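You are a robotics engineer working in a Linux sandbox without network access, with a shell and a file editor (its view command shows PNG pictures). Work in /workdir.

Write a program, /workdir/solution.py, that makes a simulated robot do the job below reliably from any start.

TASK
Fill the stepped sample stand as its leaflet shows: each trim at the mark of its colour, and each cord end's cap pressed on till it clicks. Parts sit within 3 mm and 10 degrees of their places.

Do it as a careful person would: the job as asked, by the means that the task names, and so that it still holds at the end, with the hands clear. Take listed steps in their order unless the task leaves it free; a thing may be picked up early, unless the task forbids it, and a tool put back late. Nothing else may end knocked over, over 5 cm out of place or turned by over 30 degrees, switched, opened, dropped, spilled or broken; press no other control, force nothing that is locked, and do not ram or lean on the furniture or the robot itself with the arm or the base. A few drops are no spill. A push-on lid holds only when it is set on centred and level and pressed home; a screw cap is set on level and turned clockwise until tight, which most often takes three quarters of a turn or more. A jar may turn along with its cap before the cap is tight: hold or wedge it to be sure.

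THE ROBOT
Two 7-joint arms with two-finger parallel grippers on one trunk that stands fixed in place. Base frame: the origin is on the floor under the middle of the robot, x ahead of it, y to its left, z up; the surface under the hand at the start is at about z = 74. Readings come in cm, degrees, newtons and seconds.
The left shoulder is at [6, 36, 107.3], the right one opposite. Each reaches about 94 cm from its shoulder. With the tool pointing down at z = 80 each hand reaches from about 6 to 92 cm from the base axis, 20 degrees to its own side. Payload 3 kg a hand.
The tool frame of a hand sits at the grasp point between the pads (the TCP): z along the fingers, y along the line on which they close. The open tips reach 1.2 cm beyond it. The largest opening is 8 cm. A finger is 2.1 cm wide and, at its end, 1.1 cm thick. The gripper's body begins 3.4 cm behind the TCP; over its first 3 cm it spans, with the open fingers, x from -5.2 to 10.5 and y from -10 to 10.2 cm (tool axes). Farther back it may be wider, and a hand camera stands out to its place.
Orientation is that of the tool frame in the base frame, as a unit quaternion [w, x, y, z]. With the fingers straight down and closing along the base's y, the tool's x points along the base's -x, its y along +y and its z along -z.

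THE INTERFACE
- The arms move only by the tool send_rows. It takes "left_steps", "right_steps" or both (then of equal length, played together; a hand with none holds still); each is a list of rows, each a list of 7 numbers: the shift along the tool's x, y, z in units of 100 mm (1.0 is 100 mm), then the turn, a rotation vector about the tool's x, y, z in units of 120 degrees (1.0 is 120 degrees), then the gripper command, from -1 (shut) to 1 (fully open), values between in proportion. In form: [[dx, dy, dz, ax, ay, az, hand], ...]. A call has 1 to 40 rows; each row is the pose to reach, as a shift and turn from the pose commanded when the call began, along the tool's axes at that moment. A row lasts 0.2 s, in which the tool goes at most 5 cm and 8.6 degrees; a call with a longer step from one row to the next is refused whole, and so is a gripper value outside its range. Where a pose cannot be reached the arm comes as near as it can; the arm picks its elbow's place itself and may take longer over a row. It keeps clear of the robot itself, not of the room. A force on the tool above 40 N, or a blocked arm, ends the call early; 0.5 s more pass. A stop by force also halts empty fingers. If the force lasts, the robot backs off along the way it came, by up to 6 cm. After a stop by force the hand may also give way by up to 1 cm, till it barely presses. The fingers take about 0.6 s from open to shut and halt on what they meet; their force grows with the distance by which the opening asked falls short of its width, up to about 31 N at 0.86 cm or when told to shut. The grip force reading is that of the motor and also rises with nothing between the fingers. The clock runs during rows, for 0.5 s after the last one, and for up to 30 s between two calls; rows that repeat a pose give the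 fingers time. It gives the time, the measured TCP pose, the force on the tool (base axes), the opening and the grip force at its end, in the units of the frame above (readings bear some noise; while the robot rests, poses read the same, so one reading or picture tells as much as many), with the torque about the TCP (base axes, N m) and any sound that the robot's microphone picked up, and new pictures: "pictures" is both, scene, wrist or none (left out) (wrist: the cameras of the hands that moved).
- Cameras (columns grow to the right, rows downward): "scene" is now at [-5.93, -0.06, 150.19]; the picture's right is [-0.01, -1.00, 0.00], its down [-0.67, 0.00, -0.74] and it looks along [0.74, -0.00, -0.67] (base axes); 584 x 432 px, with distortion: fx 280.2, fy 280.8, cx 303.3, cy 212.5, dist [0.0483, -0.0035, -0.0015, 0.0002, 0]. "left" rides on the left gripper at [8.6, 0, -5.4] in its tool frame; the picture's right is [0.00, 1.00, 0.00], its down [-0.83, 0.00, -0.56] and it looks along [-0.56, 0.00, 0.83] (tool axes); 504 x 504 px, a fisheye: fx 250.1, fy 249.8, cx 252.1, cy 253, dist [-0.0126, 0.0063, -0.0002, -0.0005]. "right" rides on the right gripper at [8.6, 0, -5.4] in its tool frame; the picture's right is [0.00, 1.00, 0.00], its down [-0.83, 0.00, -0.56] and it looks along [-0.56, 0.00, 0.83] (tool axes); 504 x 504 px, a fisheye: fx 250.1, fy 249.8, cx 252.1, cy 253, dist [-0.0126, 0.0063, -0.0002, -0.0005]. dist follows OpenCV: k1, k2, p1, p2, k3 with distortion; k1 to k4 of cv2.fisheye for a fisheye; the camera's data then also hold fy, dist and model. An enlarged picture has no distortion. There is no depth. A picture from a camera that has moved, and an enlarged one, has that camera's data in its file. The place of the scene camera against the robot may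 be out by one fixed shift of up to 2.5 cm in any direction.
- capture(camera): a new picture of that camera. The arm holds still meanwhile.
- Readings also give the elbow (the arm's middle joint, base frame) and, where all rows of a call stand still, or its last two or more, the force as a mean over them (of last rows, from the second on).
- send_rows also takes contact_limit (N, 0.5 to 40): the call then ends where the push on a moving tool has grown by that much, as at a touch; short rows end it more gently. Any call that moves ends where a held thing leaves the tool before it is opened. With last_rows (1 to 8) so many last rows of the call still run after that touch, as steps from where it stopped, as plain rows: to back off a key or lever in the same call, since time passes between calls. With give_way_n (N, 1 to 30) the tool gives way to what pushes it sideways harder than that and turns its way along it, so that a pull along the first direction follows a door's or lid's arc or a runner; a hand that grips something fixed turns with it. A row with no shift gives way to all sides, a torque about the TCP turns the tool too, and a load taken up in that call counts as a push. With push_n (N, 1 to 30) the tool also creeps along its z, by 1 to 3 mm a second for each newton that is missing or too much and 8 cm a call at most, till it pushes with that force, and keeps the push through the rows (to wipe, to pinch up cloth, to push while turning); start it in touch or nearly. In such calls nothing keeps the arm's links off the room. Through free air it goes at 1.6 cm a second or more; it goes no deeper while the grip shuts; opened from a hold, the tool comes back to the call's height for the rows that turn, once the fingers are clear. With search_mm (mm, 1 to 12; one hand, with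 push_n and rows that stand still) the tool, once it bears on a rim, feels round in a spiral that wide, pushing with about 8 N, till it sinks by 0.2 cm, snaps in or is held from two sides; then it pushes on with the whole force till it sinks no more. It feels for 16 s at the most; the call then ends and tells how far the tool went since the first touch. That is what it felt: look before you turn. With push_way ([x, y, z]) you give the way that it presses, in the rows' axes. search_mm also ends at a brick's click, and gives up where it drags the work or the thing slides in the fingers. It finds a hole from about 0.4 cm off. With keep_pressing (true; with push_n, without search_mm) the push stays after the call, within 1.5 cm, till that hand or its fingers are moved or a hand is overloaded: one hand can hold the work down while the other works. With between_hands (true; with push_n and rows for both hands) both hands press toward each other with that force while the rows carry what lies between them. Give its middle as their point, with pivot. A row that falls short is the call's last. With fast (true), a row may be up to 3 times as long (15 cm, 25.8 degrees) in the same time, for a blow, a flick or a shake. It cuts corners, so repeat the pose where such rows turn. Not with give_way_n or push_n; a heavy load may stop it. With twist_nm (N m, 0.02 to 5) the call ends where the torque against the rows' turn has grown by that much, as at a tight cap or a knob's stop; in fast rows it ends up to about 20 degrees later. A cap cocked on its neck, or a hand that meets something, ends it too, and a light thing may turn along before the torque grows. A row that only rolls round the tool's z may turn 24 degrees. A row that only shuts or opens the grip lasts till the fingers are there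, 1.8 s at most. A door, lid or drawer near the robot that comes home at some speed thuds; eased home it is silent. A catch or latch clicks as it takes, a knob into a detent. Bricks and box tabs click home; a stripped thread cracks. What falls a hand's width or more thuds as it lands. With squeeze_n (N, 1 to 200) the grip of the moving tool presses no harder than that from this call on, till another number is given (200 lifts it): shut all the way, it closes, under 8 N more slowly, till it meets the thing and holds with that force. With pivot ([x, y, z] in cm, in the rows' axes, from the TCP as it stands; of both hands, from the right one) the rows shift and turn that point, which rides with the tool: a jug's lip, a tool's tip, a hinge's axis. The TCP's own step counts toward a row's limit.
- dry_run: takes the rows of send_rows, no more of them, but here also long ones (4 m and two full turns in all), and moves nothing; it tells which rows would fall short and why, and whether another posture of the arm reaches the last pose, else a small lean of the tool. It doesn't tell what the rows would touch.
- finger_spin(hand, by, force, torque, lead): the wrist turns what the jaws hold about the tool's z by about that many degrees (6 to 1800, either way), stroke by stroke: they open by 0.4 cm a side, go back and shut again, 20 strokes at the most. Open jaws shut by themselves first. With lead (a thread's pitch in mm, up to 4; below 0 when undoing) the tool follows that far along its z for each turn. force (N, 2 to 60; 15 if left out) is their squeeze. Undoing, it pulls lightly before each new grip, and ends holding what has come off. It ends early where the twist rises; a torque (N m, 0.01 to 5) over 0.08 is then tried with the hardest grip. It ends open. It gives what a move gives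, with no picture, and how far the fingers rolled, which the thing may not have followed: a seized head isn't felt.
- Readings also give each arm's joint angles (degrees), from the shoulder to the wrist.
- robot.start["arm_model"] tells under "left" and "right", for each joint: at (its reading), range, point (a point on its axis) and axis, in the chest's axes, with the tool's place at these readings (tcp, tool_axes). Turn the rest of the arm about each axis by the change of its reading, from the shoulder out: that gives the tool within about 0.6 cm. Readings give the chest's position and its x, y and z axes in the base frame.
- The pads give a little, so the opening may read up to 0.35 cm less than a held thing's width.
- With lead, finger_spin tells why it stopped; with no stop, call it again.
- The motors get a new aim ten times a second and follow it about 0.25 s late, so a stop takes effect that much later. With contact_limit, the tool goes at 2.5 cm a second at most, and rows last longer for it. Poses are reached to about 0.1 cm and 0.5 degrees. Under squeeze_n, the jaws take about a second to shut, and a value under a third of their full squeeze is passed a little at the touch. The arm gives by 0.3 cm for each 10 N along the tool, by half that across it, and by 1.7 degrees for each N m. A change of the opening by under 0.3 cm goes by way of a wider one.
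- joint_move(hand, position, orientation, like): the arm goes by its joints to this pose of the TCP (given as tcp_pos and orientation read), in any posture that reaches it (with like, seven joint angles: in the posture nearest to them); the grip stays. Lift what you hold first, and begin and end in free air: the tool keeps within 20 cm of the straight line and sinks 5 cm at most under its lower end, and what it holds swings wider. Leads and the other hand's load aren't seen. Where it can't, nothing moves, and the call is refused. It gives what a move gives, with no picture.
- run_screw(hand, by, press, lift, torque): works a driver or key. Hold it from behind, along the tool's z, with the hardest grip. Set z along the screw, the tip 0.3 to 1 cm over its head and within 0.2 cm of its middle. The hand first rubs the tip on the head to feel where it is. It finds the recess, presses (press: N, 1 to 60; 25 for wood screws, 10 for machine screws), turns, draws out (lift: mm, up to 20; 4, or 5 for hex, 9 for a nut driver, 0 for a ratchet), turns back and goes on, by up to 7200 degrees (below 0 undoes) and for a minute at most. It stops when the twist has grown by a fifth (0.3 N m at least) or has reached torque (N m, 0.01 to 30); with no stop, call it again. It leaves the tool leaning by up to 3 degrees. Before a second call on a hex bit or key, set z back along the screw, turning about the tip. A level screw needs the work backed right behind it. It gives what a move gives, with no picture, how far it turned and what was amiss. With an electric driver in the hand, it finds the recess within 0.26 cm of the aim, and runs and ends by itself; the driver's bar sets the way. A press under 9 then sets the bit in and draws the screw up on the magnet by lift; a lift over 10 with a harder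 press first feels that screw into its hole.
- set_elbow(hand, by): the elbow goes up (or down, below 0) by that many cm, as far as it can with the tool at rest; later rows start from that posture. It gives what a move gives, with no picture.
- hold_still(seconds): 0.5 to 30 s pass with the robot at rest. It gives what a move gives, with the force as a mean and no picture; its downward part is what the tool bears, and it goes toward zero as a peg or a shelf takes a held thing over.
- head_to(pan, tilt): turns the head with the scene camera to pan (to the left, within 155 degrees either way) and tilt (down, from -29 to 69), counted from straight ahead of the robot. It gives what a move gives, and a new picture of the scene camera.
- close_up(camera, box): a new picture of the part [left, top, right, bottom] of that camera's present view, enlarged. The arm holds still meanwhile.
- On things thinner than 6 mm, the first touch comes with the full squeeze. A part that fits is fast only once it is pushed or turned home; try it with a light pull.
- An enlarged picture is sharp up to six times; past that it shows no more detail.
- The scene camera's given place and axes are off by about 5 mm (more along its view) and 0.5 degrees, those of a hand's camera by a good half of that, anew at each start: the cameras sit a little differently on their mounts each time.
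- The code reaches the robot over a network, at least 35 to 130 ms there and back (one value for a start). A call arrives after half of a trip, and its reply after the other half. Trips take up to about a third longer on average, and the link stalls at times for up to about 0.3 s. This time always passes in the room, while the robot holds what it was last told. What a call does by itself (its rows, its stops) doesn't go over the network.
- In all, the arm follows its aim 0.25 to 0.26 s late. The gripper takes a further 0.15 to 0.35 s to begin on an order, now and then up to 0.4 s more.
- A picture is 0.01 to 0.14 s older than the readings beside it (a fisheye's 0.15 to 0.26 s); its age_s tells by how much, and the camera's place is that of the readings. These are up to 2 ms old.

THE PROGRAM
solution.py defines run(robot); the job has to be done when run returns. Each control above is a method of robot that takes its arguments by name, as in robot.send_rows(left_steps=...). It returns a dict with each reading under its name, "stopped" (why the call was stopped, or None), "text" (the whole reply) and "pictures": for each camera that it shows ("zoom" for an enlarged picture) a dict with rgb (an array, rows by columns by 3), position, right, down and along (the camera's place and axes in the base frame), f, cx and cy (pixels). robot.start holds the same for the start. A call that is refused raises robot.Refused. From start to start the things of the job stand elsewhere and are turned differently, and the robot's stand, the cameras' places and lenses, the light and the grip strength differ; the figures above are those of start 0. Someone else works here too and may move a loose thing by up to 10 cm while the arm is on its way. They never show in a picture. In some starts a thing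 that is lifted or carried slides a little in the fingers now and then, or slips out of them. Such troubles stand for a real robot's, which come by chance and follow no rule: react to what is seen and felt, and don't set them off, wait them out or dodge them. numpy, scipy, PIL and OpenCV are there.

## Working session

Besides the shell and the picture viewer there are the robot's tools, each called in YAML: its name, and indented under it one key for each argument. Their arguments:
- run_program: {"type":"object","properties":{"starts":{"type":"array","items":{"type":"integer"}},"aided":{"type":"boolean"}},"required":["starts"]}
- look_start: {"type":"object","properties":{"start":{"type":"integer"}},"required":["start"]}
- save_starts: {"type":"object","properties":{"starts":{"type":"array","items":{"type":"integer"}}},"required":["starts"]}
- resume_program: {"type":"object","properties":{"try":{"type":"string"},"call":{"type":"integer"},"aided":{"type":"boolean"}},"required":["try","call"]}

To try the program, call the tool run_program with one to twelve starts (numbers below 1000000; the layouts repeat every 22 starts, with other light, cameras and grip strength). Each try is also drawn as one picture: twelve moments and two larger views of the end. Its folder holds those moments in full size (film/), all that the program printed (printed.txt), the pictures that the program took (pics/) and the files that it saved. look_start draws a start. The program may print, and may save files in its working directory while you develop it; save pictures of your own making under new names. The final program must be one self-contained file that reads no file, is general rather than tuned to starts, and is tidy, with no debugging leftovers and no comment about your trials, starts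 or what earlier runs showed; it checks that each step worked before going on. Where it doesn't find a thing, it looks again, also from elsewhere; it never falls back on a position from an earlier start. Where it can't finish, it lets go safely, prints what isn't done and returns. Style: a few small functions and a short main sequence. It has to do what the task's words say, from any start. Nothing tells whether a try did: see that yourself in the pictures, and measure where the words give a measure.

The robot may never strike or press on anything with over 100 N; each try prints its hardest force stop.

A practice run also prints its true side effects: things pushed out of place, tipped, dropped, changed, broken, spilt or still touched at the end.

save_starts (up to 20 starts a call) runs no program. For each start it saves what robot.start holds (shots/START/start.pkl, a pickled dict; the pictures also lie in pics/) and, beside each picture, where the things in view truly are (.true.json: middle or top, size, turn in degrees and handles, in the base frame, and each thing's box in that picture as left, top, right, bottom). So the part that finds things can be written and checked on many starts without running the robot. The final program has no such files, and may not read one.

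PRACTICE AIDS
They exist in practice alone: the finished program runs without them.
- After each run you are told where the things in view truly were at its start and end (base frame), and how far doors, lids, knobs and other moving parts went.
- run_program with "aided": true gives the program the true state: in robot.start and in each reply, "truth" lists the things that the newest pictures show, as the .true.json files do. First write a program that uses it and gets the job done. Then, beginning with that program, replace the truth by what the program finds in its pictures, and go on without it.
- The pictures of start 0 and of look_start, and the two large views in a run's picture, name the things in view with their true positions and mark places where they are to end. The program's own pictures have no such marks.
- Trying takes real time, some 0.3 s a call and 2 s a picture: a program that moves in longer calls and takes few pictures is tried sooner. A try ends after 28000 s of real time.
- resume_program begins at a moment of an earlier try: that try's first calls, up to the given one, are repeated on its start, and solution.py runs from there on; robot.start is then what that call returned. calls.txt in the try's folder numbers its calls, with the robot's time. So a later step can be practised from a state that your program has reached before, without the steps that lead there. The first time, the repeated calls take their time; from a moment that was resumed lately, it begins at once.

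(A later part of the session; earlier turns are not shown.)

```bash
cd /workdir && wc -l dev/sol.py && sed -n 1,420p dev/sol.py
```

```text
1113 dev/sol.py
"""Fills the stepped sample stand: D-rings, sliders, bells, caps and beads, each at the mark of its colour.

Lengths are in cm and angles in degrees. A pose is a 4 x 4 matrix. A part's own frame has its origin at
the foot, z up, and y along the width on which the fingers close.
"""
from contextlib import suppress

import cv2
import numpy as np
from numpy.linalg import inv, norm
from scipy import ndimage
from scipy.optimize import least_squares
from scipy.spatial import ConvexHull
from scipy.spatial.transform import Rotation

# The stand's frame: x forward, y left, z up, from the middle of its front row of marks.
MARKS = np.array([[11.7, y, 3.2] for y in (11.0, 4.6, -2.4, -10.0)] + [[6.2, y, 1.6] for y in (9.0, 0.6, -8.4)]
                 + [[0.0, y, 0.0] for y in (12.2, 7.4, 2.6, -2.6, -7.4, -12.2)])
STEP_EDGES, STAND_HALF_WIDTH = (-0.85, 4.9, 10.45, 15.9), 14.9
TABLE_X, TABLE_Z, STEP_HEIGHT, BOARD_HEIGHT = (55, 95), 74.0, 1.6, 0.9
# Least and greatest hue, and least saturation.
HUES = {"red": (-14, 9, 0.3), "orange": (10, 23, 0.45), "yellow": (36, 62, 0.38), "green": (90, 175, 0.2),
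        "blue": (220, 243, 0.3), "purple": (247, 295, 0.24)}
WOOD = (22, 37, 0.22)
PIXELS = 24  # to the centimetre, in the crops that outlines are fitted to
HOVER, HIGH = 3.8, 95.0  # the hand's height over a grip, and the level at which it is free to swing round
LOOKOUTS = np.array([(72, 31), (72, -27), (68, 2), (68, 16), (68, -12), (83, 9), (83, -7), (86, 31), (86, -27),
                     (70, 50), (70, -44)])
TRIES = 10


class Trouble(Exception):
    """A step did not work out."""


# ---------------------------------------------------------------- geometry

def turn(*vector):
    return Rotation.from_rotvec(vector, degrees=True).as_matrix()


def rotvec(frame):
    return Rotation.from_matrix(frame[:3, :3]).as_rotvec(degrees=True)


def pose(position=(0, 0, 0), rotation=np.eye(3)):
    return np.block([[rotation, np.reshape(position, (3, 1))], [np.zeros(3), 1]])


def spun(angle):
    return pose(rotation=turn(0, 0, angle))


def raised(frame, by):
    return pose((0, 0, by)) @ frame


def placed(frame, points):
    return points @ frame[:3, :3].T + frame[:3, 3]


def heading(frame):
    return np.degrees(np.arctan2(-frame[0, 1], frame[1, 1]))


def level(stand, points):
    """The height of the table, or of the stand's step, under the points."""
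    x, y, _ = placed(inv(stand), points).T
    return stand[2, 3] + STEP_HEIGHT * (np.searchsorted(STEP_EDGES, x) % 4 * (abs(y) < STAND_HALF_WIDTH) - 1)


def tool(position, yaw=0, pitch=0):
    """A hand that points down, leaning forward by `pitch`, with its camera on the far side."""
    return pose(position, turn(0, 0, yaw) @ turn(0, -pitch, 0) @ np.diag([1, -1, -1]))


# ---------------------------------------------------------------- the parts

def bar(y0, y1, z0, z1):
    return [(y0, z0), (y1, z0), (y1, z1), (y0, z1)]


def block(low, high):
    return np.stack(np.meshgrid(*zip(low, high)), -1).reshape(1, 8, 3)


STEPS = np.vstack([block((front, -STAND_HALF_WIDTH, -STEP_HEIGHT), (back, STAND_HALF_WIDTH, k * STEP_HEIGHT))
                   for k, (front, back) in enumerate(zip(STEP_EDGES, STEP_EDGES[1:]))])
RISERS = np.vstack([block((x - 0.2, y, z - STEP_HEIGHT), (x + 0.2, -y, z)) for x, y, z in STEPS[:, 1]])
FLANK = np.maximum(STEPS, (-np.inf, STAND_HALF_WIDTH - 0.2, -np.inf))


def slab(*outlines):
    """The convex pieces of a flat part, from their outlines (y, z)."""
    return np.array([[(x, y, z) for y, z in outline for x in (-0.25, 0.25)] for outline in outlines])


def lathe(*profile):
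    """The convex pieces of a round part, from its profile (radius, z)."""
    t = np.linspace(0, 2 * np.pi, 20, endpoint=False)
    hoops = [np.c_[r * np.cos(t), r * np.sin(t), z + 0 * t] for r, z in profile]
    return np.array([np.vstack(pair) for pair in zip(hoops, hoops[1:])])


def d_ring(width):
    a, b, t = width / 2, 0.275 + 0.425 * width, np.linspace(0, np.pi, 11)
    outer, inner = (np.c_[(a - d) * np.cos(t), 1 + (b - d) * np.sin(t)] for d in (0, 0.5))
    return slab(bar(-a, a, 0, 0.5), bar(-a, 0.5 - a, 0, 1), bar(a - 0.5, a, 0, 1),
                *([outer[k], outer[k + 1], inner[k + 1], inner[k]] for k in range(10)))


def slider(width):
    a = width / 2
    return slab(bar(-a, 0.5 - a, 0, 2.9), bar(a - 0.5, a, 0, 2.9), *(bar(-a, a, z, z + 0.5) for z in (0, 1.2, 2.4)))


class Part:
    """`seat` is its place from its mark, and `entry` how far it goes in there. The fingers stay `low` over its foot
    when it stands, and take it by its `waist` when it lies. It is `upset` once it has been lost hold or track of,
    and `stranded` while it lies, or stands hemmed in, so that it cannot go straight home."""

    def __init__(self, kind, shape, mark, colours, seat, entry, low, waist):
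        self.kind, self.shape, self.colour, self.home = kind, shape, colours[mark], pose(MARKS[mark] + seat)
        self.entry, self.low, self.waist = entry, low, waist
        self.depth, self.width, self.height = np.ptp(shape, axis=(0, 1))
        self.flat, self.middle = self.depth < 1, np.array([0, 0, self.height / 2])
        self.pose, self.sunk, self.whereabouts = None, 0.0, LOOKOUTS[0 if self.flat else 2 if kind == "bead" else 1]
        self.on_stand = self.done = self.upset = self.stranded = False
        self.tries, self.drags, self.past_grips = 0, 0, []

    def __str__(self):
        return f"{self.colour} {self.kind}"

    def showing(self):
        """The shape without what a collar hides of it."""
        return np.maximum(self.shape, [-np.inf, -np.inf, self.sunk])

    def span(self, grip):
        """How far the fingers stand apart in that grip."""
        return np.ptp(self.shape @ grip[:3, 1])

    def upended(self, frame):
        return frame @ pose(2 * self.middle, turn(0, 180, 0))

    def alike(self, frame):
        """The poses in which it looks the same as in that one."""
        ends = [frame] + [self.upended(frame)] * (self.kind in ("slider", "bead"))
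        return [end @ spun(angle) for end in ends for angle in np.arange(0, 360, 180 if self.flat else 7.5)]

    def holder(self):
        """Points on the collar or pin that it stands in."""
        x, y = (0.55, self.width / 2 + 0.35) if self.flat else (0.25, 0.25) if self.kind == "bead" else (1.1, 1.1)
        return np.stack(np.meshgrid((-x, 0, x), np.linspace(-y, y, 11), (0, self.entry)), -1).reshape(-1, 3)


def list_parts(colours):
    """All the parts, in the order of the leaflet."""
    bell = lathe((0.8, 0), (0.8, 0.7), (1.1, 1.55), (1.1, 2.7))
    cap = lathe((0.8, 0), (0.8, 0.5), (1.08, 0.55), (1.08, 1.35), (0.9, 1.65), (0.4, 1.8))
    bead = lathe((0.8, 0), (1.15, 0.6), (1.15, 1.6), (0.8, 2.2))
    return ([Part("D-ring", d_ring(w), k, colours, (2, 0, 0), 0.7, 0.95, 1.0) for k, w in enumerate((3, 3.5, 4.2, 5))]
            + [Part("slider", slider(w), k, colours, (2, 0, 0), 0.7, 1.2, 2.2) for k, w in enumerate((3.5, 4.2, 5), 4)]
            + [Part("bell", bell, k, colours, (2.28, 0, 0), 0.8, 1.35, 2.1) for k in (7, 8, 9)]
            + [Part("cap", cap, k, colours, (2.28, 0, 2.2), 0.5, 1.15, 1.45) for k in (7, 8, 9)]
            + [Part("bead", bead, k, colours, (2.28, 0, 0), 1.65, 0.7, 1.5) for k in (10, 11, 12)])


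# ---------------------------------------------------------------- pictures

class View:
    """A picture and its camera, corrected for the camera's seat on the hand and its colour cast."""

    def __init__(self, picture, mount=np.zeros(6), balance=1.0, fingers=None):
        axes = np.array([picture[k] for k in ("right", "down", "along")], float)
        self.picture, self.rgb, self.fingers = picture, np.float32(picture["rgb"] * balance), fingers
        self.eye = np.array(picture["position"], float) + mount[:3] @ axes
        self.axes = turn(*mount[3:]) @ axes

    def project(self, points):
        c, q = self.picture, (points - self.eye) @ self.axes.T
        if c.get("model") == "fisheye":
            r = np.maximum(np.hypot(q[..., 0], q[..., 1]), 1e-9)
            t = np.arctan2(r, q[..., 2])
            scale = t * np.polyval([*c["dist"][3::-1], 1], t * t) / r
        else:
            scale = 1 / np.maximum(q[..., 2], 1e-3)
        return q[..., :2] * scale[..., None] * [c["f"], c.get("fy", c["f"])] + [c["cx"] - 0.5, c["cy"] - 0.5]

    def sample(self, points, image=None):
        """The colours at these points, or the values of an image that goes with the picture."""
        image, outside = (self.rgb, (160, 160, 160)) if image is None else (image, 0)
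        return cv2.remap(image, np.float32(self.project(points)), None, cv2.INTER_LINEAR, borderValue=outside)

    def crop(self, centre, radius):
        """An undistorted view of what lies within `radius` of a point."""
        distance, half = norm(centre - self.eye), int(radius * PIXELS)
        along = (centre - self.eye) / distance
        right = np.cross(self.axes[1], along)
        right /= norm(right)
        down, steps = np.cross(along, right), (np.arange(-half, half)[:, None] + 0.5) / PIXELS
        return View(dict(rgb=self.sample(centre + steps * right + steps[:, None] * down), position=self.eye,
                         right=right, down=down, along=along, f=distance * PIXELS, cx=half, cy=half),
                    fingers=self.fingers)

    def silhouette(self, *shapes):
        """How much of each pixel the shapes cover."""
        height, width = self.rgb.shape[:2]
        mask = np.zeros((3 * height, 3 * width), np.uint8)
        for shape in shapes:
            for piece in np.int32(np.round(np.clip(self.project(shape), -2000, 2000) * 48 + 16)):
                cv2.fillConvexPoly(mask, cv2.convexHull(piece), 255, cv2.LINE_8, 4)
        return cv2.resize(mask, (width, height), interpolation=cv2.INTER_AREA) / np.float32(255)

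    def likeness(self, colour):
        """How much each pixel looks like that colour, from 0 to 1."""
        rgb = cv2.GaussianBlur(self.rgb, (0, 0), 0.7)
        hue, saturation, value = cv2.split(cv2.cvtColor(rgb, cv2.COLOR_RGB2HSV))
        if colour == "black":
            red, green, blue = cv2.split(rgb)
            usual = np.percentile(value + 0.6 * np.maximum(blue - red, 0), 60) + 1
            margins = [(0.72 - value / usual) / 0.15, (0.17 - (red - blue) / usual) / 0.06,
                       (0.075 - (blue - red) / usual) / 0.03,
                       (0.3 - abs(2 * green - red - blue) / (value + 5)) / 0.1]
        else:
            low, high, least = HUES.get(colour, WOOD)
            hue = (hue + 40) % 360 - 40
            margins = [(hue - low) / 4, (high - hue) / 4, (saturation - least) / 0.1]
        return np.float32(np.clip(0.5 + np.min(margins, 0), 0, 1))


def search_stand(view, guess, reach, swing):
    """The stand's pose near a guess at which its marks are most vivid against their sides."""
    vivid = np.ptp(view.rgb, axis=2) / (view.rgb.max(2) + 20)
    dx, dy = np.meshgrid(np.arange(-reach, reach, 0.25), np.arange(-reach, reach, 0.4))
    shifts, best = np.stack([dx, dy, 0 * dx], -1), (-np.inf, guess)
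    for yaw in np.arange(-swing, swing + 0.1, 1.5):
        stand, score = guess @ spun(yaw), 0
        for mark in MARKS:
            middle, *sides = (view.sample(placed(stand, mark + [0, y, 0]) + shifts, vivid) for y in (0, -1.9, 1.9))
            score = score + middle - np.maximum(*sides)
        k = np.unravel_index(score.argmax(), score.shape)
        if score[k] > best[0]:
            best = (score[k], pose(shifts[k]) @ stand)
    return best[1]


def see_marks(view, stand):
    """The marks that show whole: number -> (pixel of the middle, colour, colour of the stand beside it)."""
    x, y = np.meshgrid(np.linspace(-0.88, 0.88, 45), np.linspace(-1.8, 1.8, 91), indexing="ij")
    grid, found = np.stack([x, y, 0 * x], -1), {}
    for number, mark in enumerate(MARKS):
        points = placed(stand, mark + grid)
        patch = view.sample(points)
        ink, ground = np.median(patch[18:27, 35:56], (0, 1)), np.median(patch[:, [0, -1]], (0, 1))
        contrast = ink - ground
        labels = ndimage.label((patch - ground) @ contrast > contrast @ contrast / 2)[0]
        inside = labels == labels[22, 45]
        size = np.sqrt(12 * grid[inside].var(0))[:2]
        if norm(contrast) > 30 and (np.abs(size - (1.0, 2.14)) < (0.12, 0.17)).all():
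            found[number] = (view.project(points[inside].mean(0)), ink, ground)
    return found


def mark_errors(view, stand, found):
    """By how many centimetres, across the view, the marks lie off their places."""
    points = placed(stand, MARKS[list(found)])
    scale = norm(points - view.eye, axis=1, keepdims=True) / view.picture["f"]
    return (view.project(points) - [mark[0] for mark in found.values()]) * scale


def name_colour(rgb):
    hue, saturation, _ = cv2.cvtColor(np.float32([[rgb]]), cv2.COLOR_RGB2HSV)[0, 0]
    nearest = min(HUES, key=lambda name: abs((hue - np.mean(HUES[name][:2]) + 180) % 360 - 180))
    return nearest if saturation > 0.25 else "black"


def overlap(crops, pieces):
    """How well a shape covers its colour in the crops, from 0 to 1."""
    scores = []
    for view, seen, care in crops:
        mask = view.silhouette(pieces)
        near = cv2.dilate(mask, np.ones((PIXELS, PIXELS)))
        scores.append((mask * seen * care).sum() / ((np.maximum(mask, seen * near) * care).sum() + 50))
    return np.mean(scores)


def offset(crops, pieces):
    """The way from a shape to the coloured patch round it, going by their middles in the crops."""
    slopes, offsets = [], []
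    for view, seen, care in crops:
        mask, middle = view.silhouette(pieces), pieces.mean((0, 1))
        patch = seen * cv2.dilate(mask, np.ones((PIXELS, PIXELS)))
        offsets += list(np.subtract(*(ndimage.center_of_mass(m * care + 1e-9)[::-1] for m in (patch, mask))))
        slopes += list((view.project(middle + np.eye(3)) - view.project(middle)).T)
    return np.linalg.lstsq(slopes, offsets, rcond=None)[0]


def shows_plug(view, top):
    """Whether the cap under a point stands on its head: from above, a dark ring then shows round its plug."""
    radius, angle = np.meshgrid(np.arange(0.3, 1.01, 0.07), np.linspace(0, 2 * np.pi, 36))
    light = view.sample(top + np.stack([radius * np.cos(angle), radius * np.sin(angle), 0 * radius], -1)).sum(2)
    banks = np.minimum(np.maximum.accumulate(light, 1), np.maximum.accumulate(light[:, ::-1], 1)[:, ::-1])
    return np.median((banks - light).max(1)) > 0.1 * light[:, 0].mean()


def fit(crops, shape, start, slack, blurs=(6, 3, 1.5)):
    """Moves a shape from `start` till its outline matches. `slack`: its likely shift and turn, on level axes."""
    free, slack, steps = np.flatnonzero(slack), np.array(slack, float), np.array([0.025, 0.025, 0.025, 1, 1, 1])
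    middle = pose(placed(start, shape.mean((0, 1)))) @ spun(heading(start))

    def frame(x):
        return middle @ pose(x[:3], turn(*x[3:])) @ inv(middle) @ start

    def errors(x, blur):
        pieces = placed(frame(x), shape)
        return np.concatenate([cv2.GaussianBlur((view.silhouette(pieces) - seen) * care, (0, 0), blur)[::2, ::2].ravel()
                               for view, seen, care in crops] + [x[free] / slack[free]])

    x = np.zeros(6)
    for blur in np.repeat(blurs, 3):
        slopes = np.array([errors(x + d, blur) - errors(x - d, blur) for d in np.diag(steps)[free] * blur]).T
        x[free] -= np.linalg.lstsq(slopes, errors(x, blur), rcond=None)[0] * steps[free] * blur * 2
    return frame(x), overlap(crops, placed(frame(x), shape))


def fit_fallen(crops, part, spot):
    """The pose of a part that may lie any way up, and how well that matches."""
    def guess(rotation):
        frame = pose(spot, rotation) @ pose(-part.middle)
        return pose(np.clip(offset(crops, placed(frame, part.shape)), -1, 1)) @ frame

    def start(tilt):
        guesses = [guess(turn(0, 0, yaw) @ turn(*tilt)) for yaw in range(0, 360, 15)]
        return max(guesses, key=lambda frame: overlap(crops, placed(frame, part.shape)))

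    tilts = [(0, angle, 0) for angle in range(0, 181, 30)] + [(angle, 0, 0) for angle in (45, 90, 135) if part.flat]
    fits = [fit(crops, part.shape, start(tilt), (1, 1, 1, 30, 30, 30), (8, 4, 2)) for tilt in tilts]
    return max(fits, key=lambda result: result[1])


# ---------------------------------------------------------------- one arm

class Arm:
    """An arm with its hand camera. `stand` is where this arm's own readings put the stand."""

    def __init__(self, robot, side):
        self.robot, self.side, self.sign = robot, side, 1 if side == "left" else -1
        self.reply, self.shoulder = robot.start, np.array([6, 36 * self.sign, 107.3])
        self.aim, self.opening, self.span, self.heard = self.pose, 8.0, 0.0, ""
        self.mount, self.balance, self.stand = np.zeros(6), np.ones(3), None

    @property
    def pose(self):
        w, x, y, z = self.reply[self.side + "_orientation"]
        return pose(self.reply[self.side + "_tcp_pos"], Rotation.from_quat([x, y, z, w]).as_matrix())

    @property
    def gap(self):
        return self.reply[self.side + "_finger_gap"]

    def move(self, *targets, step=4.0, opening=None, rest=1, **options):
        """Goes straight through the poses; tells whether it got to the last."""
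        self.opening = self.opening if opening is None else opening
        path = [self.aim]
        for target, step in zip(targets, np.broadcast_to(step, len(targets))):
            last, way = path[-1], inv(path[-1]) @ target
            count = int(max(norm(way[:3, 3]) / step, norm(rotvec(way)) / 8)) + 1
            path += [last @ pose(way[:3, 3] * k, turn(*rotvec(way) * k)) for k in np.arange(1, count + 1) / count]
        path, size = path[1:] + path[-1:] * rest, 40 if options else 22
        return all(self.send(path[first:first + size], options) for first in range(0, len(path), size))

    def rows(self, path):
        ways = [inv(self.aim) @ target for target in path]
        return {self.side + "_steps": [np.r_[way[:3, 3] / 10, rotvec(way) / 120, self.opening / 4 - 1].round(6).tolist()
                                       for way in ways]}

    def send(self, path, options):
        """Plays the poses as rows, and keeps track of the pose that the arm is left aiming at."""
        self.reply = self.robot.send_rows(**self.rows(path), **options)
        self.heard += "".join(line for line in self.reply["text"].splitlines() if line.startswith("heard"))
        error = inv(path[-1]) @ self.pose
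        strayed = norm(error[:3, 3]) > 0.8 or norm(rotvec(error)) > 1.5
        self.aim = self.pose if strayed or options else path[-1]
        return not self.reply["stopped"]

    def ease(self, target, limit):
        """Comes down on a pose gently. After such a move the reading tells well what the arm is aiming at."""
        return self.move(raised(target, 0.7), target, step=(0.35, 0.1), rest=0, contact_limit=limit)

    def touch_down(self, clear, most):
        """Goes down, slowly after the `clear` way, till it touches something; tells whether it did."""
        return not self.move(raised(self.aim, -clear), raised(self.aim, -most), step=(0.2, 0.08), rest=0, contact_limit=3)

    def push(self, target, force, **options):
        """Goes slowly to a pose while pressing down."""
        self.move(target, step=0.25, push_n=force, push_way=(-self.aim[2, :3]).tolist(), **options)

    def holds(self):
        return self.opening == 0 and self.gap > max(self.span - 0.6, 0.2)

    def let_go(self):
        self.move(self.aim, opening=self.span + 0.9, rest=2)
        self.move(raised(self.aim, HOVER), step=1.5)

    def reaches(self, path):
        return "every row is in reach" in self.robot.dry_run(**self.rows(path))["text"]

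    def rise(self):
        """Goes up into free air, if need be with the hand more in line with the forearm."""
        (x, y, _), rotation = self.aim[:3, 3], self.aim[:3, :3]
        forearm = self.aim[:3, 3] - self.reply[self.side + "_elbow"]
        lean = np.degrees(np.cross(rotation[:, 2], forearm / norm(forearm)))
        for share in (0, 0.5, 1, 1.5):
            path = [pose((ahead, y, HIGH), turn(*lean * share) @ rotation) for ahead in (x, min(x, 72))]
            if self.reaches(path):
                break
        self.move(*path)
        if self.pose[2, 3] < HIGH - 4:
            raise Trouble("the arm cannot rise")
```

```bash
cd /workdir && sed -n 420,780p dev/sol.py
```

```text
    def unwind(self, target):
        """Rises and goes by the joints towards a pose, into a posture that leaves the wrist room to all sides."""
        self.rise()
        steeper = turn(*np.degrees(np.cross(target[:3, 2], (0, 0, -0.6)))) @ target[:3, :3]
        roll = (44 + self.sign * heading(target @ spun(180))) % 360 - 209
        with suppress(self.robot.Refused):
            self.reply = self.robot.joint_move(
                hand=self.side, position=[min(float(target[0, 3]), 72), float(target[1, 3]), HIGH],
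                orientation=np.roll(Rotation.from_matrix(steeper).as_quat(), 1).tolist(),
                like=[0, 35, 0, 110, 0, 25, min(float(roll), 115)])
            self.aim = self.pose

    def go_over(self, target, height, options):
        """Goes up to that height, across and down to a pose, if the arm can as it stands; tells whether it did."""
        path = [raised(end, max(height - end[2, 3], 0)) for end in (self.aim, target)] + [target]
        if height < HIGH and norm(rotvec(inv(self.aim) @ target)) > 75 or not self.reaches(path):
            return False
        for way in (path, [target], [target]):
            if not self.move(*way, **options):
                raise Trouble(self.reply["stopped"])
            miss = norm(self.aim[:3, 3] - target[:3, 3])
            if not 0.4 < miss < 2.5:
                break
        return miss <= 0.4

    def travel(self, target, height, **options):
        """Goes to a pose, keeping the TCP at that height or over it on the way."""
        if not self.go_over(target, height, options):
            self.unwind(target)
            if not self.go_over(target, HIGH, options):
                raise Trouble("out of reach")

    def hang_over(self, x, y, z):
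        """Brings the open hand to a point, leaning the more the farther out that is, so that the wrist stays bent."""
        pitch = 1.15 * (norm((x, y) - self.shoulder[:2]) - 42) + 0.8 * (z - 91)
        self.travel(tool((x, y, z), 0, np.clip(pitch, 5, 42)), min(z, 88), opening=8, rest=2)

    def park(self):
        self.hang_over(62, 44 * self.sign, HIGH)

    def view(self, picture):
        a = self.gap / 2
        fingers = np.vstack([block((-1.2, side * (a - 0.1), -1), (1.2, side * (a + 1.5), 1.35)) for side in (-1, 1)])
        return View(picture, self.mount, self.balance, placed(self.pose, fingers))

    def look(self):
        return self.view(self.robot.capture(camera=self.side)["pictures"][self.side])

    def zoom(self, view, centre, radius):
        """An enlarged picture of that part of the present view."""
        half = view.picture["f"] * radius / norm(centre - view.eye)
        middle = np.clip(view.project(centre), half, np.array(view.rgb.shape[1::-1]) - half)
        reply = self.robot.close_up(camera=self.side, box=[int(v) for v in (*middle - half, *middle + half)])
        return self.view(reply["pictures"]["zoom"])

    def spare_reach(self, frames):
        """By how much the arm could stretch further at these poses."""
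        offset = frames[..., :3, 3] - self.shoulder
        along = (offset * frames[..., :3, 2]).sum(-1)
        return 71.9 - np.hypot(along - 20.7, np.sqrt((offset ** 2).sum(-1) - along ** 2) - 8.8)

    def find_stand(self):
        for x, y in ((75, 9), (68, 2), (76, 18), (60, 12)):
            self.travel(tool((x, y * self.sign, 92)) @ spun(180), HIGH)
            view = self.look()
            stand = search_stand(view, pose((x, 0, TABLE_Z + STEP_HEIGHT)), 14, 21)
            if len(see_marks(view, stand)) >= 5:
                return view, stand
        raise Trouble("the stand is not to be seen")

    def calibrate(self):
        """Finds the stand, and the camera's seat and cast, from views on both sides of a half turn of the wrist."""
        view, stand = self.find_stand()
        pictures, side = [view.picture], self.sign
        for x, y, z, yaw, pitch, roll in ((-1, 3, 12, -30, 5, 180), (-9, 12, 17, 0, 0, 90), (0, 7, 13, 0, 15, 0),
                                          (2, 1, 12, -35, 30, 0), (3, 3, 11, 5, 55, 0)):
            self.move(stand @ tool((x, y * side, z), yaw * side, pitch) @ spun(-roll * side), rest=2)
            pictures.append(self.look().picture)

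        def errors(x):
            marks = [mark_errors(View(p, x[:6]), stand @ pose(x[6:9], turn(0, 0, x[9])), found) for p, found in seen]
            return np.r_[np.vstack(marks).ravel(), x[:6] * 0.15, x[8] * 0.5]

        x, self.stand = np.zeros(10), None
        for _ in range(3):
            views = [View(picture, self.mount) for picture in pictures]
            seen = [(v.picture, see_marks(v, search_stand(v, stand, 2.5, 1.5) if self.stand is None else self.stand))
                    for v in views]
            seen = [(picture, found) for picture, found in seen if len(found) >= 3]
            if len(seen) < 3:
                raise Trouble("too few marks show")
            x = least_squares(errors, x, loss="soft_l1", f_scale=0.05).x
            self.mount, self.stand = x[:6], stand @ pose(x[6:9], turn(0, 0, x[9]))
        white = np.median([mark[2] for _, found in seen for mark in found.values()], 0)
        self.balance = white.mean() / white
        return [(number, mark[1] * self.balance) for _, found in seen for number, mark in found.items()]

    def see_stand(self, view, spot):
        """The stand's pose as this very view has it, going most by the marks near a spot; None if it does not show."""
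        for reach, swing, least in ((0, 0, 4), (1.5, 3, 4), (13, 30, 5), (0, 0, 3)):
            stand = search_stand(view, self.stand, reach, swing) if reach else self.stand
            found = see_marks(view, stand)
            if len(found) >= least:
                break
        else:
            return None
        weights = 1 / (1 + norm(placed(stand, MARKS[list(found)]) - spot, axis=1, keepdims=True) / 8)

        def errors(x):
            return np.r_[(mark_errors(view, stand @ pose(x[:3], turn(0, 0, x[3])), found) * weights).ravel(),
                         x * (0.05, 0.05, 0.2, 0.03)]

        x = least_squares(errors, np.zeros(4), loss="soft_l1", f_scale=0.03).x
        return stand @ pose(x[:3], turn(0, 0, x[3]))


# ---------------------------------------------------------------- the job

def grip_on(part, pitch):
    """The hand's pose on an upright part, with the pads' lowest corner in its middle plane."""
    return tool((0, 0, part.low), 0, pitch) @ pose((1.05, 0, -1.2))


def side_grip(part, pitch):
    """The hand's pose on a part that lies, with the pads' deepest corner nearly through to its far side."""
    angle, edge = np.radians(pitch), 1.05 if pitch > 90 else -1.05
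    z = part.waist + np.clip((0.45 if part.flat else 1) * (np.tan(angle) - 1 / np.tan(angle)) / 2, -1.05, 1.05)
    if pitch > 90:
        z = min(z, part.height - 0.15 - 2.1 * np.sin(angle))
    return tool((part.depth / 2 - 0.1, 0, z), 0, pitch) @ pose((edge, 0, -1.2))


def end_grip(part, pitch, side):
    """As `side_grip`, but from the left or the right, with the fingers on the part's foot and top."""
    return pose(part.middle, turn(90 * side, 0, 0)) @ pose((0, 0, -part.waist)) @ side_grip(part, pitch)


def face_grip(part, roll):
    """The hand's pose on a part's front and back, coming that far round from its top."""
    way = turn(roll, 0, 0)
    return pose(part.middle, way) @ tool((0, 0, ((part.shape - part.middle) @ way[:, 2]).max() - 0.1), 90)


def face_grips(part, roll):
    """The grips on a part's front and back round about that roll, each with its cost."""
    return [(face_grip(part, roll + more), abs(more) / 200) for more in range(-75, 76, 15)]


def lying_grips(part):
    """The grips on a part that lies, each with its cost. A flat one may also be taken askew, as it comes round when
    the fingers close, and a round one by its upper half alone."""
    grips = [(side_grip(part, pitch), abs(pitch - 90) / 200) for pitch in (59, 70, 90, 110, 125, 134)]
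    grips += [(end_grip(part, pitch, side), 0.6 - pitch / 200) for pitch in (45, 60, 75, 90) for side in (-1, 1)]
    skews = [pose(part.middle, turn(angle, 0, 0)) @ pose(-part.middle) for angle in (-30, -15, 15, 30)]
    grips += ([(skew @ grip, cost + norm(rotvec(skew)) / 100) for grip, cost in grips for skew in skews] if part.flat
              else [(grip @ pose((0, 0, -0.7)), cost + 0.2) for grip, cost in grips])
    return [(grip @ spun(roll), cost) for grip, cost in grips for roll in (0, 180)]


def hand_boxes(width):
    """One half of a hand that is about to close on that width: the finger in three boxes, body, back and camera."""
    a = width / 2
    return np.array([[(-1.05, a, 0.2), (1.05, a + 1.8, 1.2)], [(-1.05, a, -1.2), (1.05, a + 2.4, 0.2)],
                     [(-1.3, a, -3.4), (1.3, a + 3.2, -1.2)], [(-3.2, -1, -12), (3.2, 10.2, -3.3)],
                     [(-5.2, -1, -8.3), (0, 4, -4.5)], [(0, -1, -8), (9.8, 3, -4.85)]])


def clearance(hand, width, points):
    """The least distance between a hand and the points."""
    boxes = hand_boxes(width)
    local = placed(inv(hand), points[norm(points - hand[:3, 3], axis=1) < 14])[:, None]
    local[..., 1] = np.abs(local[..., 1])
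    return norm(local - np.clip(local, boxes[:, 0], boxes[:, 1]), axis=-1).min(initial=9)


def headroom(hand, width, stand):
    """The least height of a hand over the table and the steps. The fingertips, which may touch, count as higher."""
    corners = np.vstack([block(*box)[0] for box in hand_boxes(width)])
    corners = placed(hand, np.vstack([corners, corners * (1, -1, 1)]))
    return (corners[:, 2] - level(stand, corners) + 0.5 * (np.arange(96) % 48 < 16)).min()


def merit_of(option):
    return round(option[0], 3)


class Job:
    def __init__(self, robot):
        self.arms = [Arm(robot, "left"), Arm(robot, "right")]
        self.busy, self.parts, self.colours, self.woodwork = None, [], [], []

    def use(self, arm):
        if self.busy not in (None, arm):
            self.busy.park()
        self.busy = arm
        return arm

    def others(self, part):
        """The other parts whose place is known."""
        return [other for other in self.parts if other is not part and other.pose is not None]

    def read_stand(self):
        inks = []
        for arm in self.arms:
            arm.move(pose((55, 40 * arm.sign, 100), arm.aim[:3, :3]))
        for arm in self.arms[::-1]:
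            inks += self.use(arm).calibrate()
        if len({number for number, _ in inks}) < len(MARKS):
            raise Trouble("not all the marks can be read")
        self.colours = [name_colour(np.median([ink for n, ink in inks if n == k], 0)) for k in range(len(MARKS))]
        self.parts = list_parts(self.colours)

    def follow_stand(self, arm, view, spot):
        """Keeps up with the stand, which is loose, and with what is on it; gives its pose as the view has it."""
        stand = arm.see_stand(view, spot)
        if stand is None:
            return arm.stand
        shift = raised(stand, arm.stand[2, 3] - stand[2, 3]) @ inv(arm.stand)
        for other in self.arms:
            other.stand = shift @ other.stand
        for part in self.parts:
            if part.on_stand:
                part.pose = shift @ part.pose
        return stand

    def mishap(self, part, trouble):
        """Notes what went wrong with a part, and drops the places of the loose ones near it, which may have moved."""
        print(f"{part}: {trouble}")
        part.upset, part.on_stand, part.done = True, False, False
        for other in self.parts:
            if not other.on_stand and other.tries < TRIES and norm(other.whereabouts - part.whereabouts) < 25:
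                other.pose = None

    # ------------------------------------------------------------ finding parts

    def masks(self, arm, view, part, *hidden):
        """Where a view shows the part's colour, and where that tells something: not on its like that is known."""
        known = [placed(arm.stand, mark + block((-0.7, -1.3, 0), (0.7, 1.3, 0)))
                 for mark, colour in zip(MARKS, self.colours) if colour == part.colour]
        if part.colour == "black":
            aside = placed(inv(arm.stand), view.eye)[1] / (STAND_HALF_WIDTH - 1)
            flanks = [FLANK * (1, side, 1) for side in (-1, 1) if side * aside > 1]
            known += [view.fingers] + [placed(arm.stand, shaded) for shaded in (RISERS, *flanks)]
            known += [placed(arm.stand @ other.home, other.holder()[None] * (1.35, 1.07, 1.15))
                      for other in self.parts if other.kind != "cap"]
        known += [placed(arm.stand @ other.home, other.shape * (1.05, 1.05, 1)) if other.done
                  else placed(other.pose, other.shape * (1.15, 1.15, 1.05))
                  for other in self.others(part) if other.colour == part.colour]
        return view, view.likeness(part.colour), 1 - view.silhouette(*known, *hidden)

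    def crops(self, arm, views, part, spot):
        """The masks round a spot, without what nearer parts hide of it, or the stand if it lies beside that."""
        def hidden(view):
            here, there = placed(inv(arm.stand), np.array([view.eye, spot]))[:, 1]
            nearer = [placed(other.pose, other.showing()) for other in self.others(part)
                      if norm(placed(other.pose, other.middle) - view.eye) < norm(spot - view.eye) - 1]
            return nearer + [placed(arm.stand, STEPS)] * bool(here * np.sign(there) < STAND_HALF_WIDTH < abs(there))

        return [self.masks(arm, view.crop(spot, part.width / 2 + 1.5), part, *hidden(view)) for view in views]

    def support(self, arm, views, spot):
        """The height on which a thing at that spot rests, and whether that is a board's."""
        z, t = level(arm.stand, spot), np.linspace(0, 2 * np.pi, 40)
        around = np.c_[spot[0] + 1.8 * np.cos(t), spot[1] + 1.8 * np.sin(t), z + BOARD_HEIGHT + 0 * t][None]
        wooden = z < TABLE_Z + 1 and np.mean([view.sample(around, view.likeness("wood")) for view in views]) > 0.3
        return z + BOARD_HEIGHT * wooden, wooden

    def spots(self, arm, views, part, centre, reach):
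        """The middles of the patches on which all views agree that they have the part's colour."""
        low, high = centre[:2] - reach, centre[:2] + reach
        axes = np.arange(*np.clip((low[0], high[0]), *TABLE_X), 0.2), np.arange(low[1], high[1], 0.2)
        grid = np.stack(np.meshgrid(*axes, TABLE_Z + np.arange(0.1, 8.5, 0.25), indexing="ij"), -1)
        votes = [view.sample(grid.reshape(len(grid), -1, 3), seen * care)
                 for view, seen, care in (self.masks(arm, view, part) for view in views)]
        labels = ndimage.label(np.min(votes, 0).reshape(grid.shape[:3]) > 0.5, np.ones((3, 3, 3)))[0]
        sizes = np.bincount(labels.ravel())
        return [grid[labels == k].mean(0) for k in np.argsort(-sizes) if 30 < sizes[k] < 14000 and k]

    def match(self, arm, views, part, spot):
        """The upright pose in which the part best explains the patch at a spot: (score, pose, depth in a collar)."""
        crops = self.crops(arm, views, part, spot)
        z, wooden = self.support(arm, views, spot)
        part.sunk = 0.6 if wooden and part.kind not in ("cap", "bead") else 0.0
        ray = spot - np.mean([view.eye for view in views], 0)
        spot = spot + ray * (z + (part.sunk + part.height) / 2 - spot[2]) / ray[2]
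        guesses = [pose((*spot[:2], z), turn(0, 0, yaw)) for yaw in (range(-90, 90, 12) if part.flat else [0])]
        start = max(guesses, key=lambda guess: overlap(crops, placed(guess, part.showing())))
        frame, score = fit(crops, part.showing(), start, (1, 1, 0, 0, 0, 20 * part.flat), (6, 2))
        if not part.flat:  # a bell and its cap differ more in height than in outline
            score -= np.clip(abs(offset(crops, placed(frame, part.showing()))[2] - 0.2) - 0.35, 0, 1) / 2
        return score, frame, part.sunk

    def match_any_way(self, arm, views, part, spot):
        """As `match`, but the part may also have fallen over."""
        upright = self.match(arm, views, part, spot)
        crops = self.crops(arm, views, part, spot)
        frame, score = fit_fallen(crops, part, spot)
        score, frame, sunk = upright if upright[0] > score - 0.04 else (score, frame, 0.0)
        if part.kind == "cap" and abs(frame[2, 2]) > 0.87:
            if shows_plug(views[1], placed(frame, part.middle) + (0, 0, 0.6)) == (frame[2, 2] > 0):
                frame = part.upended(frame)
        return score, frame, sunk

    def vacant(self, spot):
        return all(norm(placed(part.pose, part.middle) - spot) > 1.45 for part in self.parts if part.pose is not None)

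    def note(self, matches):
        """Takes the good matches for the parts' poses: first those that bear out a former place, then the best."""
        for part, score, frame, sunk in sorted(matches, key=lambda m: (norm(m[2][:2, 3] - m[0].whereabouts) > 0.5, -m[1])):
            least = 0.6 if part.upset and part.colour == "black" else 0.65
            if score > least and part.pose is None and self.vacant(placed(frame, part.middle)):
                part.pose, part.sunk, part.whereabouts = frame, sunk, frame[:2, 3]
                part.stranded = max(other[2, 2] for other in part.alike(frame)) < 0.87
                part.upset |= part.stranded

    def note_boards(self, arm, views, spot):
        """Takes what shows of a board round a spot for an obstacle, halfway up its thickness."""
        x, y = np.meshgrid(*spot[:2, None] + np.arange(-5, 5, 0.4))
        tops = np.stack([x, y, 0 * x + arm.stand[2, 3] - STEP_HEIGHT + BOARD_HEIGHT], -1)
        wooden = np.median([view.sample(tops, view.likeness("wood")) for view in views], 0) > 0.5
        self.woodwork.append(tops[wooden] - (0, 0, BOARD_HEIGHT / 2))

    def inspect(self, arm, wanted, spot):
        """Looks closely at a spot from three sides, for the wanted part or a missing one of its colour."""
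        views = []
        for offset in ((-11, -12), (-5, 0), (-11, 12)):
            arm.hang_over(*spot[:2] + offset, TABLE_Z + 12)
            views.append(arm.zoom(arm.look(), spot, wanted.width / 2 + 2.5))
        self.note_boards(arm, views, spot)
        spot = [*self.spots(arm, views, wanted, spot, (4, 4)), spot][0]
        self.note([(part, *self.match_any_way(arm, views, part, spot)) for part in self.parts
                   if part.pose is None and part.colour == wanted.colour])

    def survey(self, wanted, centre, back, least):
        """Looks round a spot from two sides for all parts whose place is not known, and closer at what has the
        `least` likeness to the wanted one."""
        arm, views = self.use(self.arms[int(centre[1] < 0)]), []
        for aside in (-6, 6):
            arm.hang_over(centre[0] - back, centre[1] + aside, TABLE_Z + 17.5)
            views.append(arm.look())
        spots = {part: self.spots(arm, views, part, centre, (19, 14)) for part in self.parts if part.pose is None}
        self.note([(part, *self.match(arm, views, part, spot)) for part in spots if not part.upset for spot in spots[part]])
        hunches = [(self.match_any_way(arm, views, wanted, spot)[0], spot) for spot in spots[wanted][:12]
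                   if wanted.pose is None and self.vacant(spot)]
        for score, spot in sorted(hunches, key=lambda hunch: -hunch[0]):
            if score > least and wanted.pose is None:
                with suppress(Trouble):
                    self.inspect(arm, wanted, spot)

    def find(self, part):
        """Searches the table for a part, outwards from where it was last; then again, harder and from other viewpoints."""
        for back, least in ((9, 0.68 if part.colour == "black" else 0.45), (3, 0.4)):
            for centre in sorted(LOOKOUTS, key=lambda centre: norm(centre - part.whereabouts)):
                with suppress(Trouble):
                    self.survey(part, centre, back, least)
                if part.pose is not None:
                    return
        print(f"{part}: it is not to be seen")
        part.tries = TRIES
```

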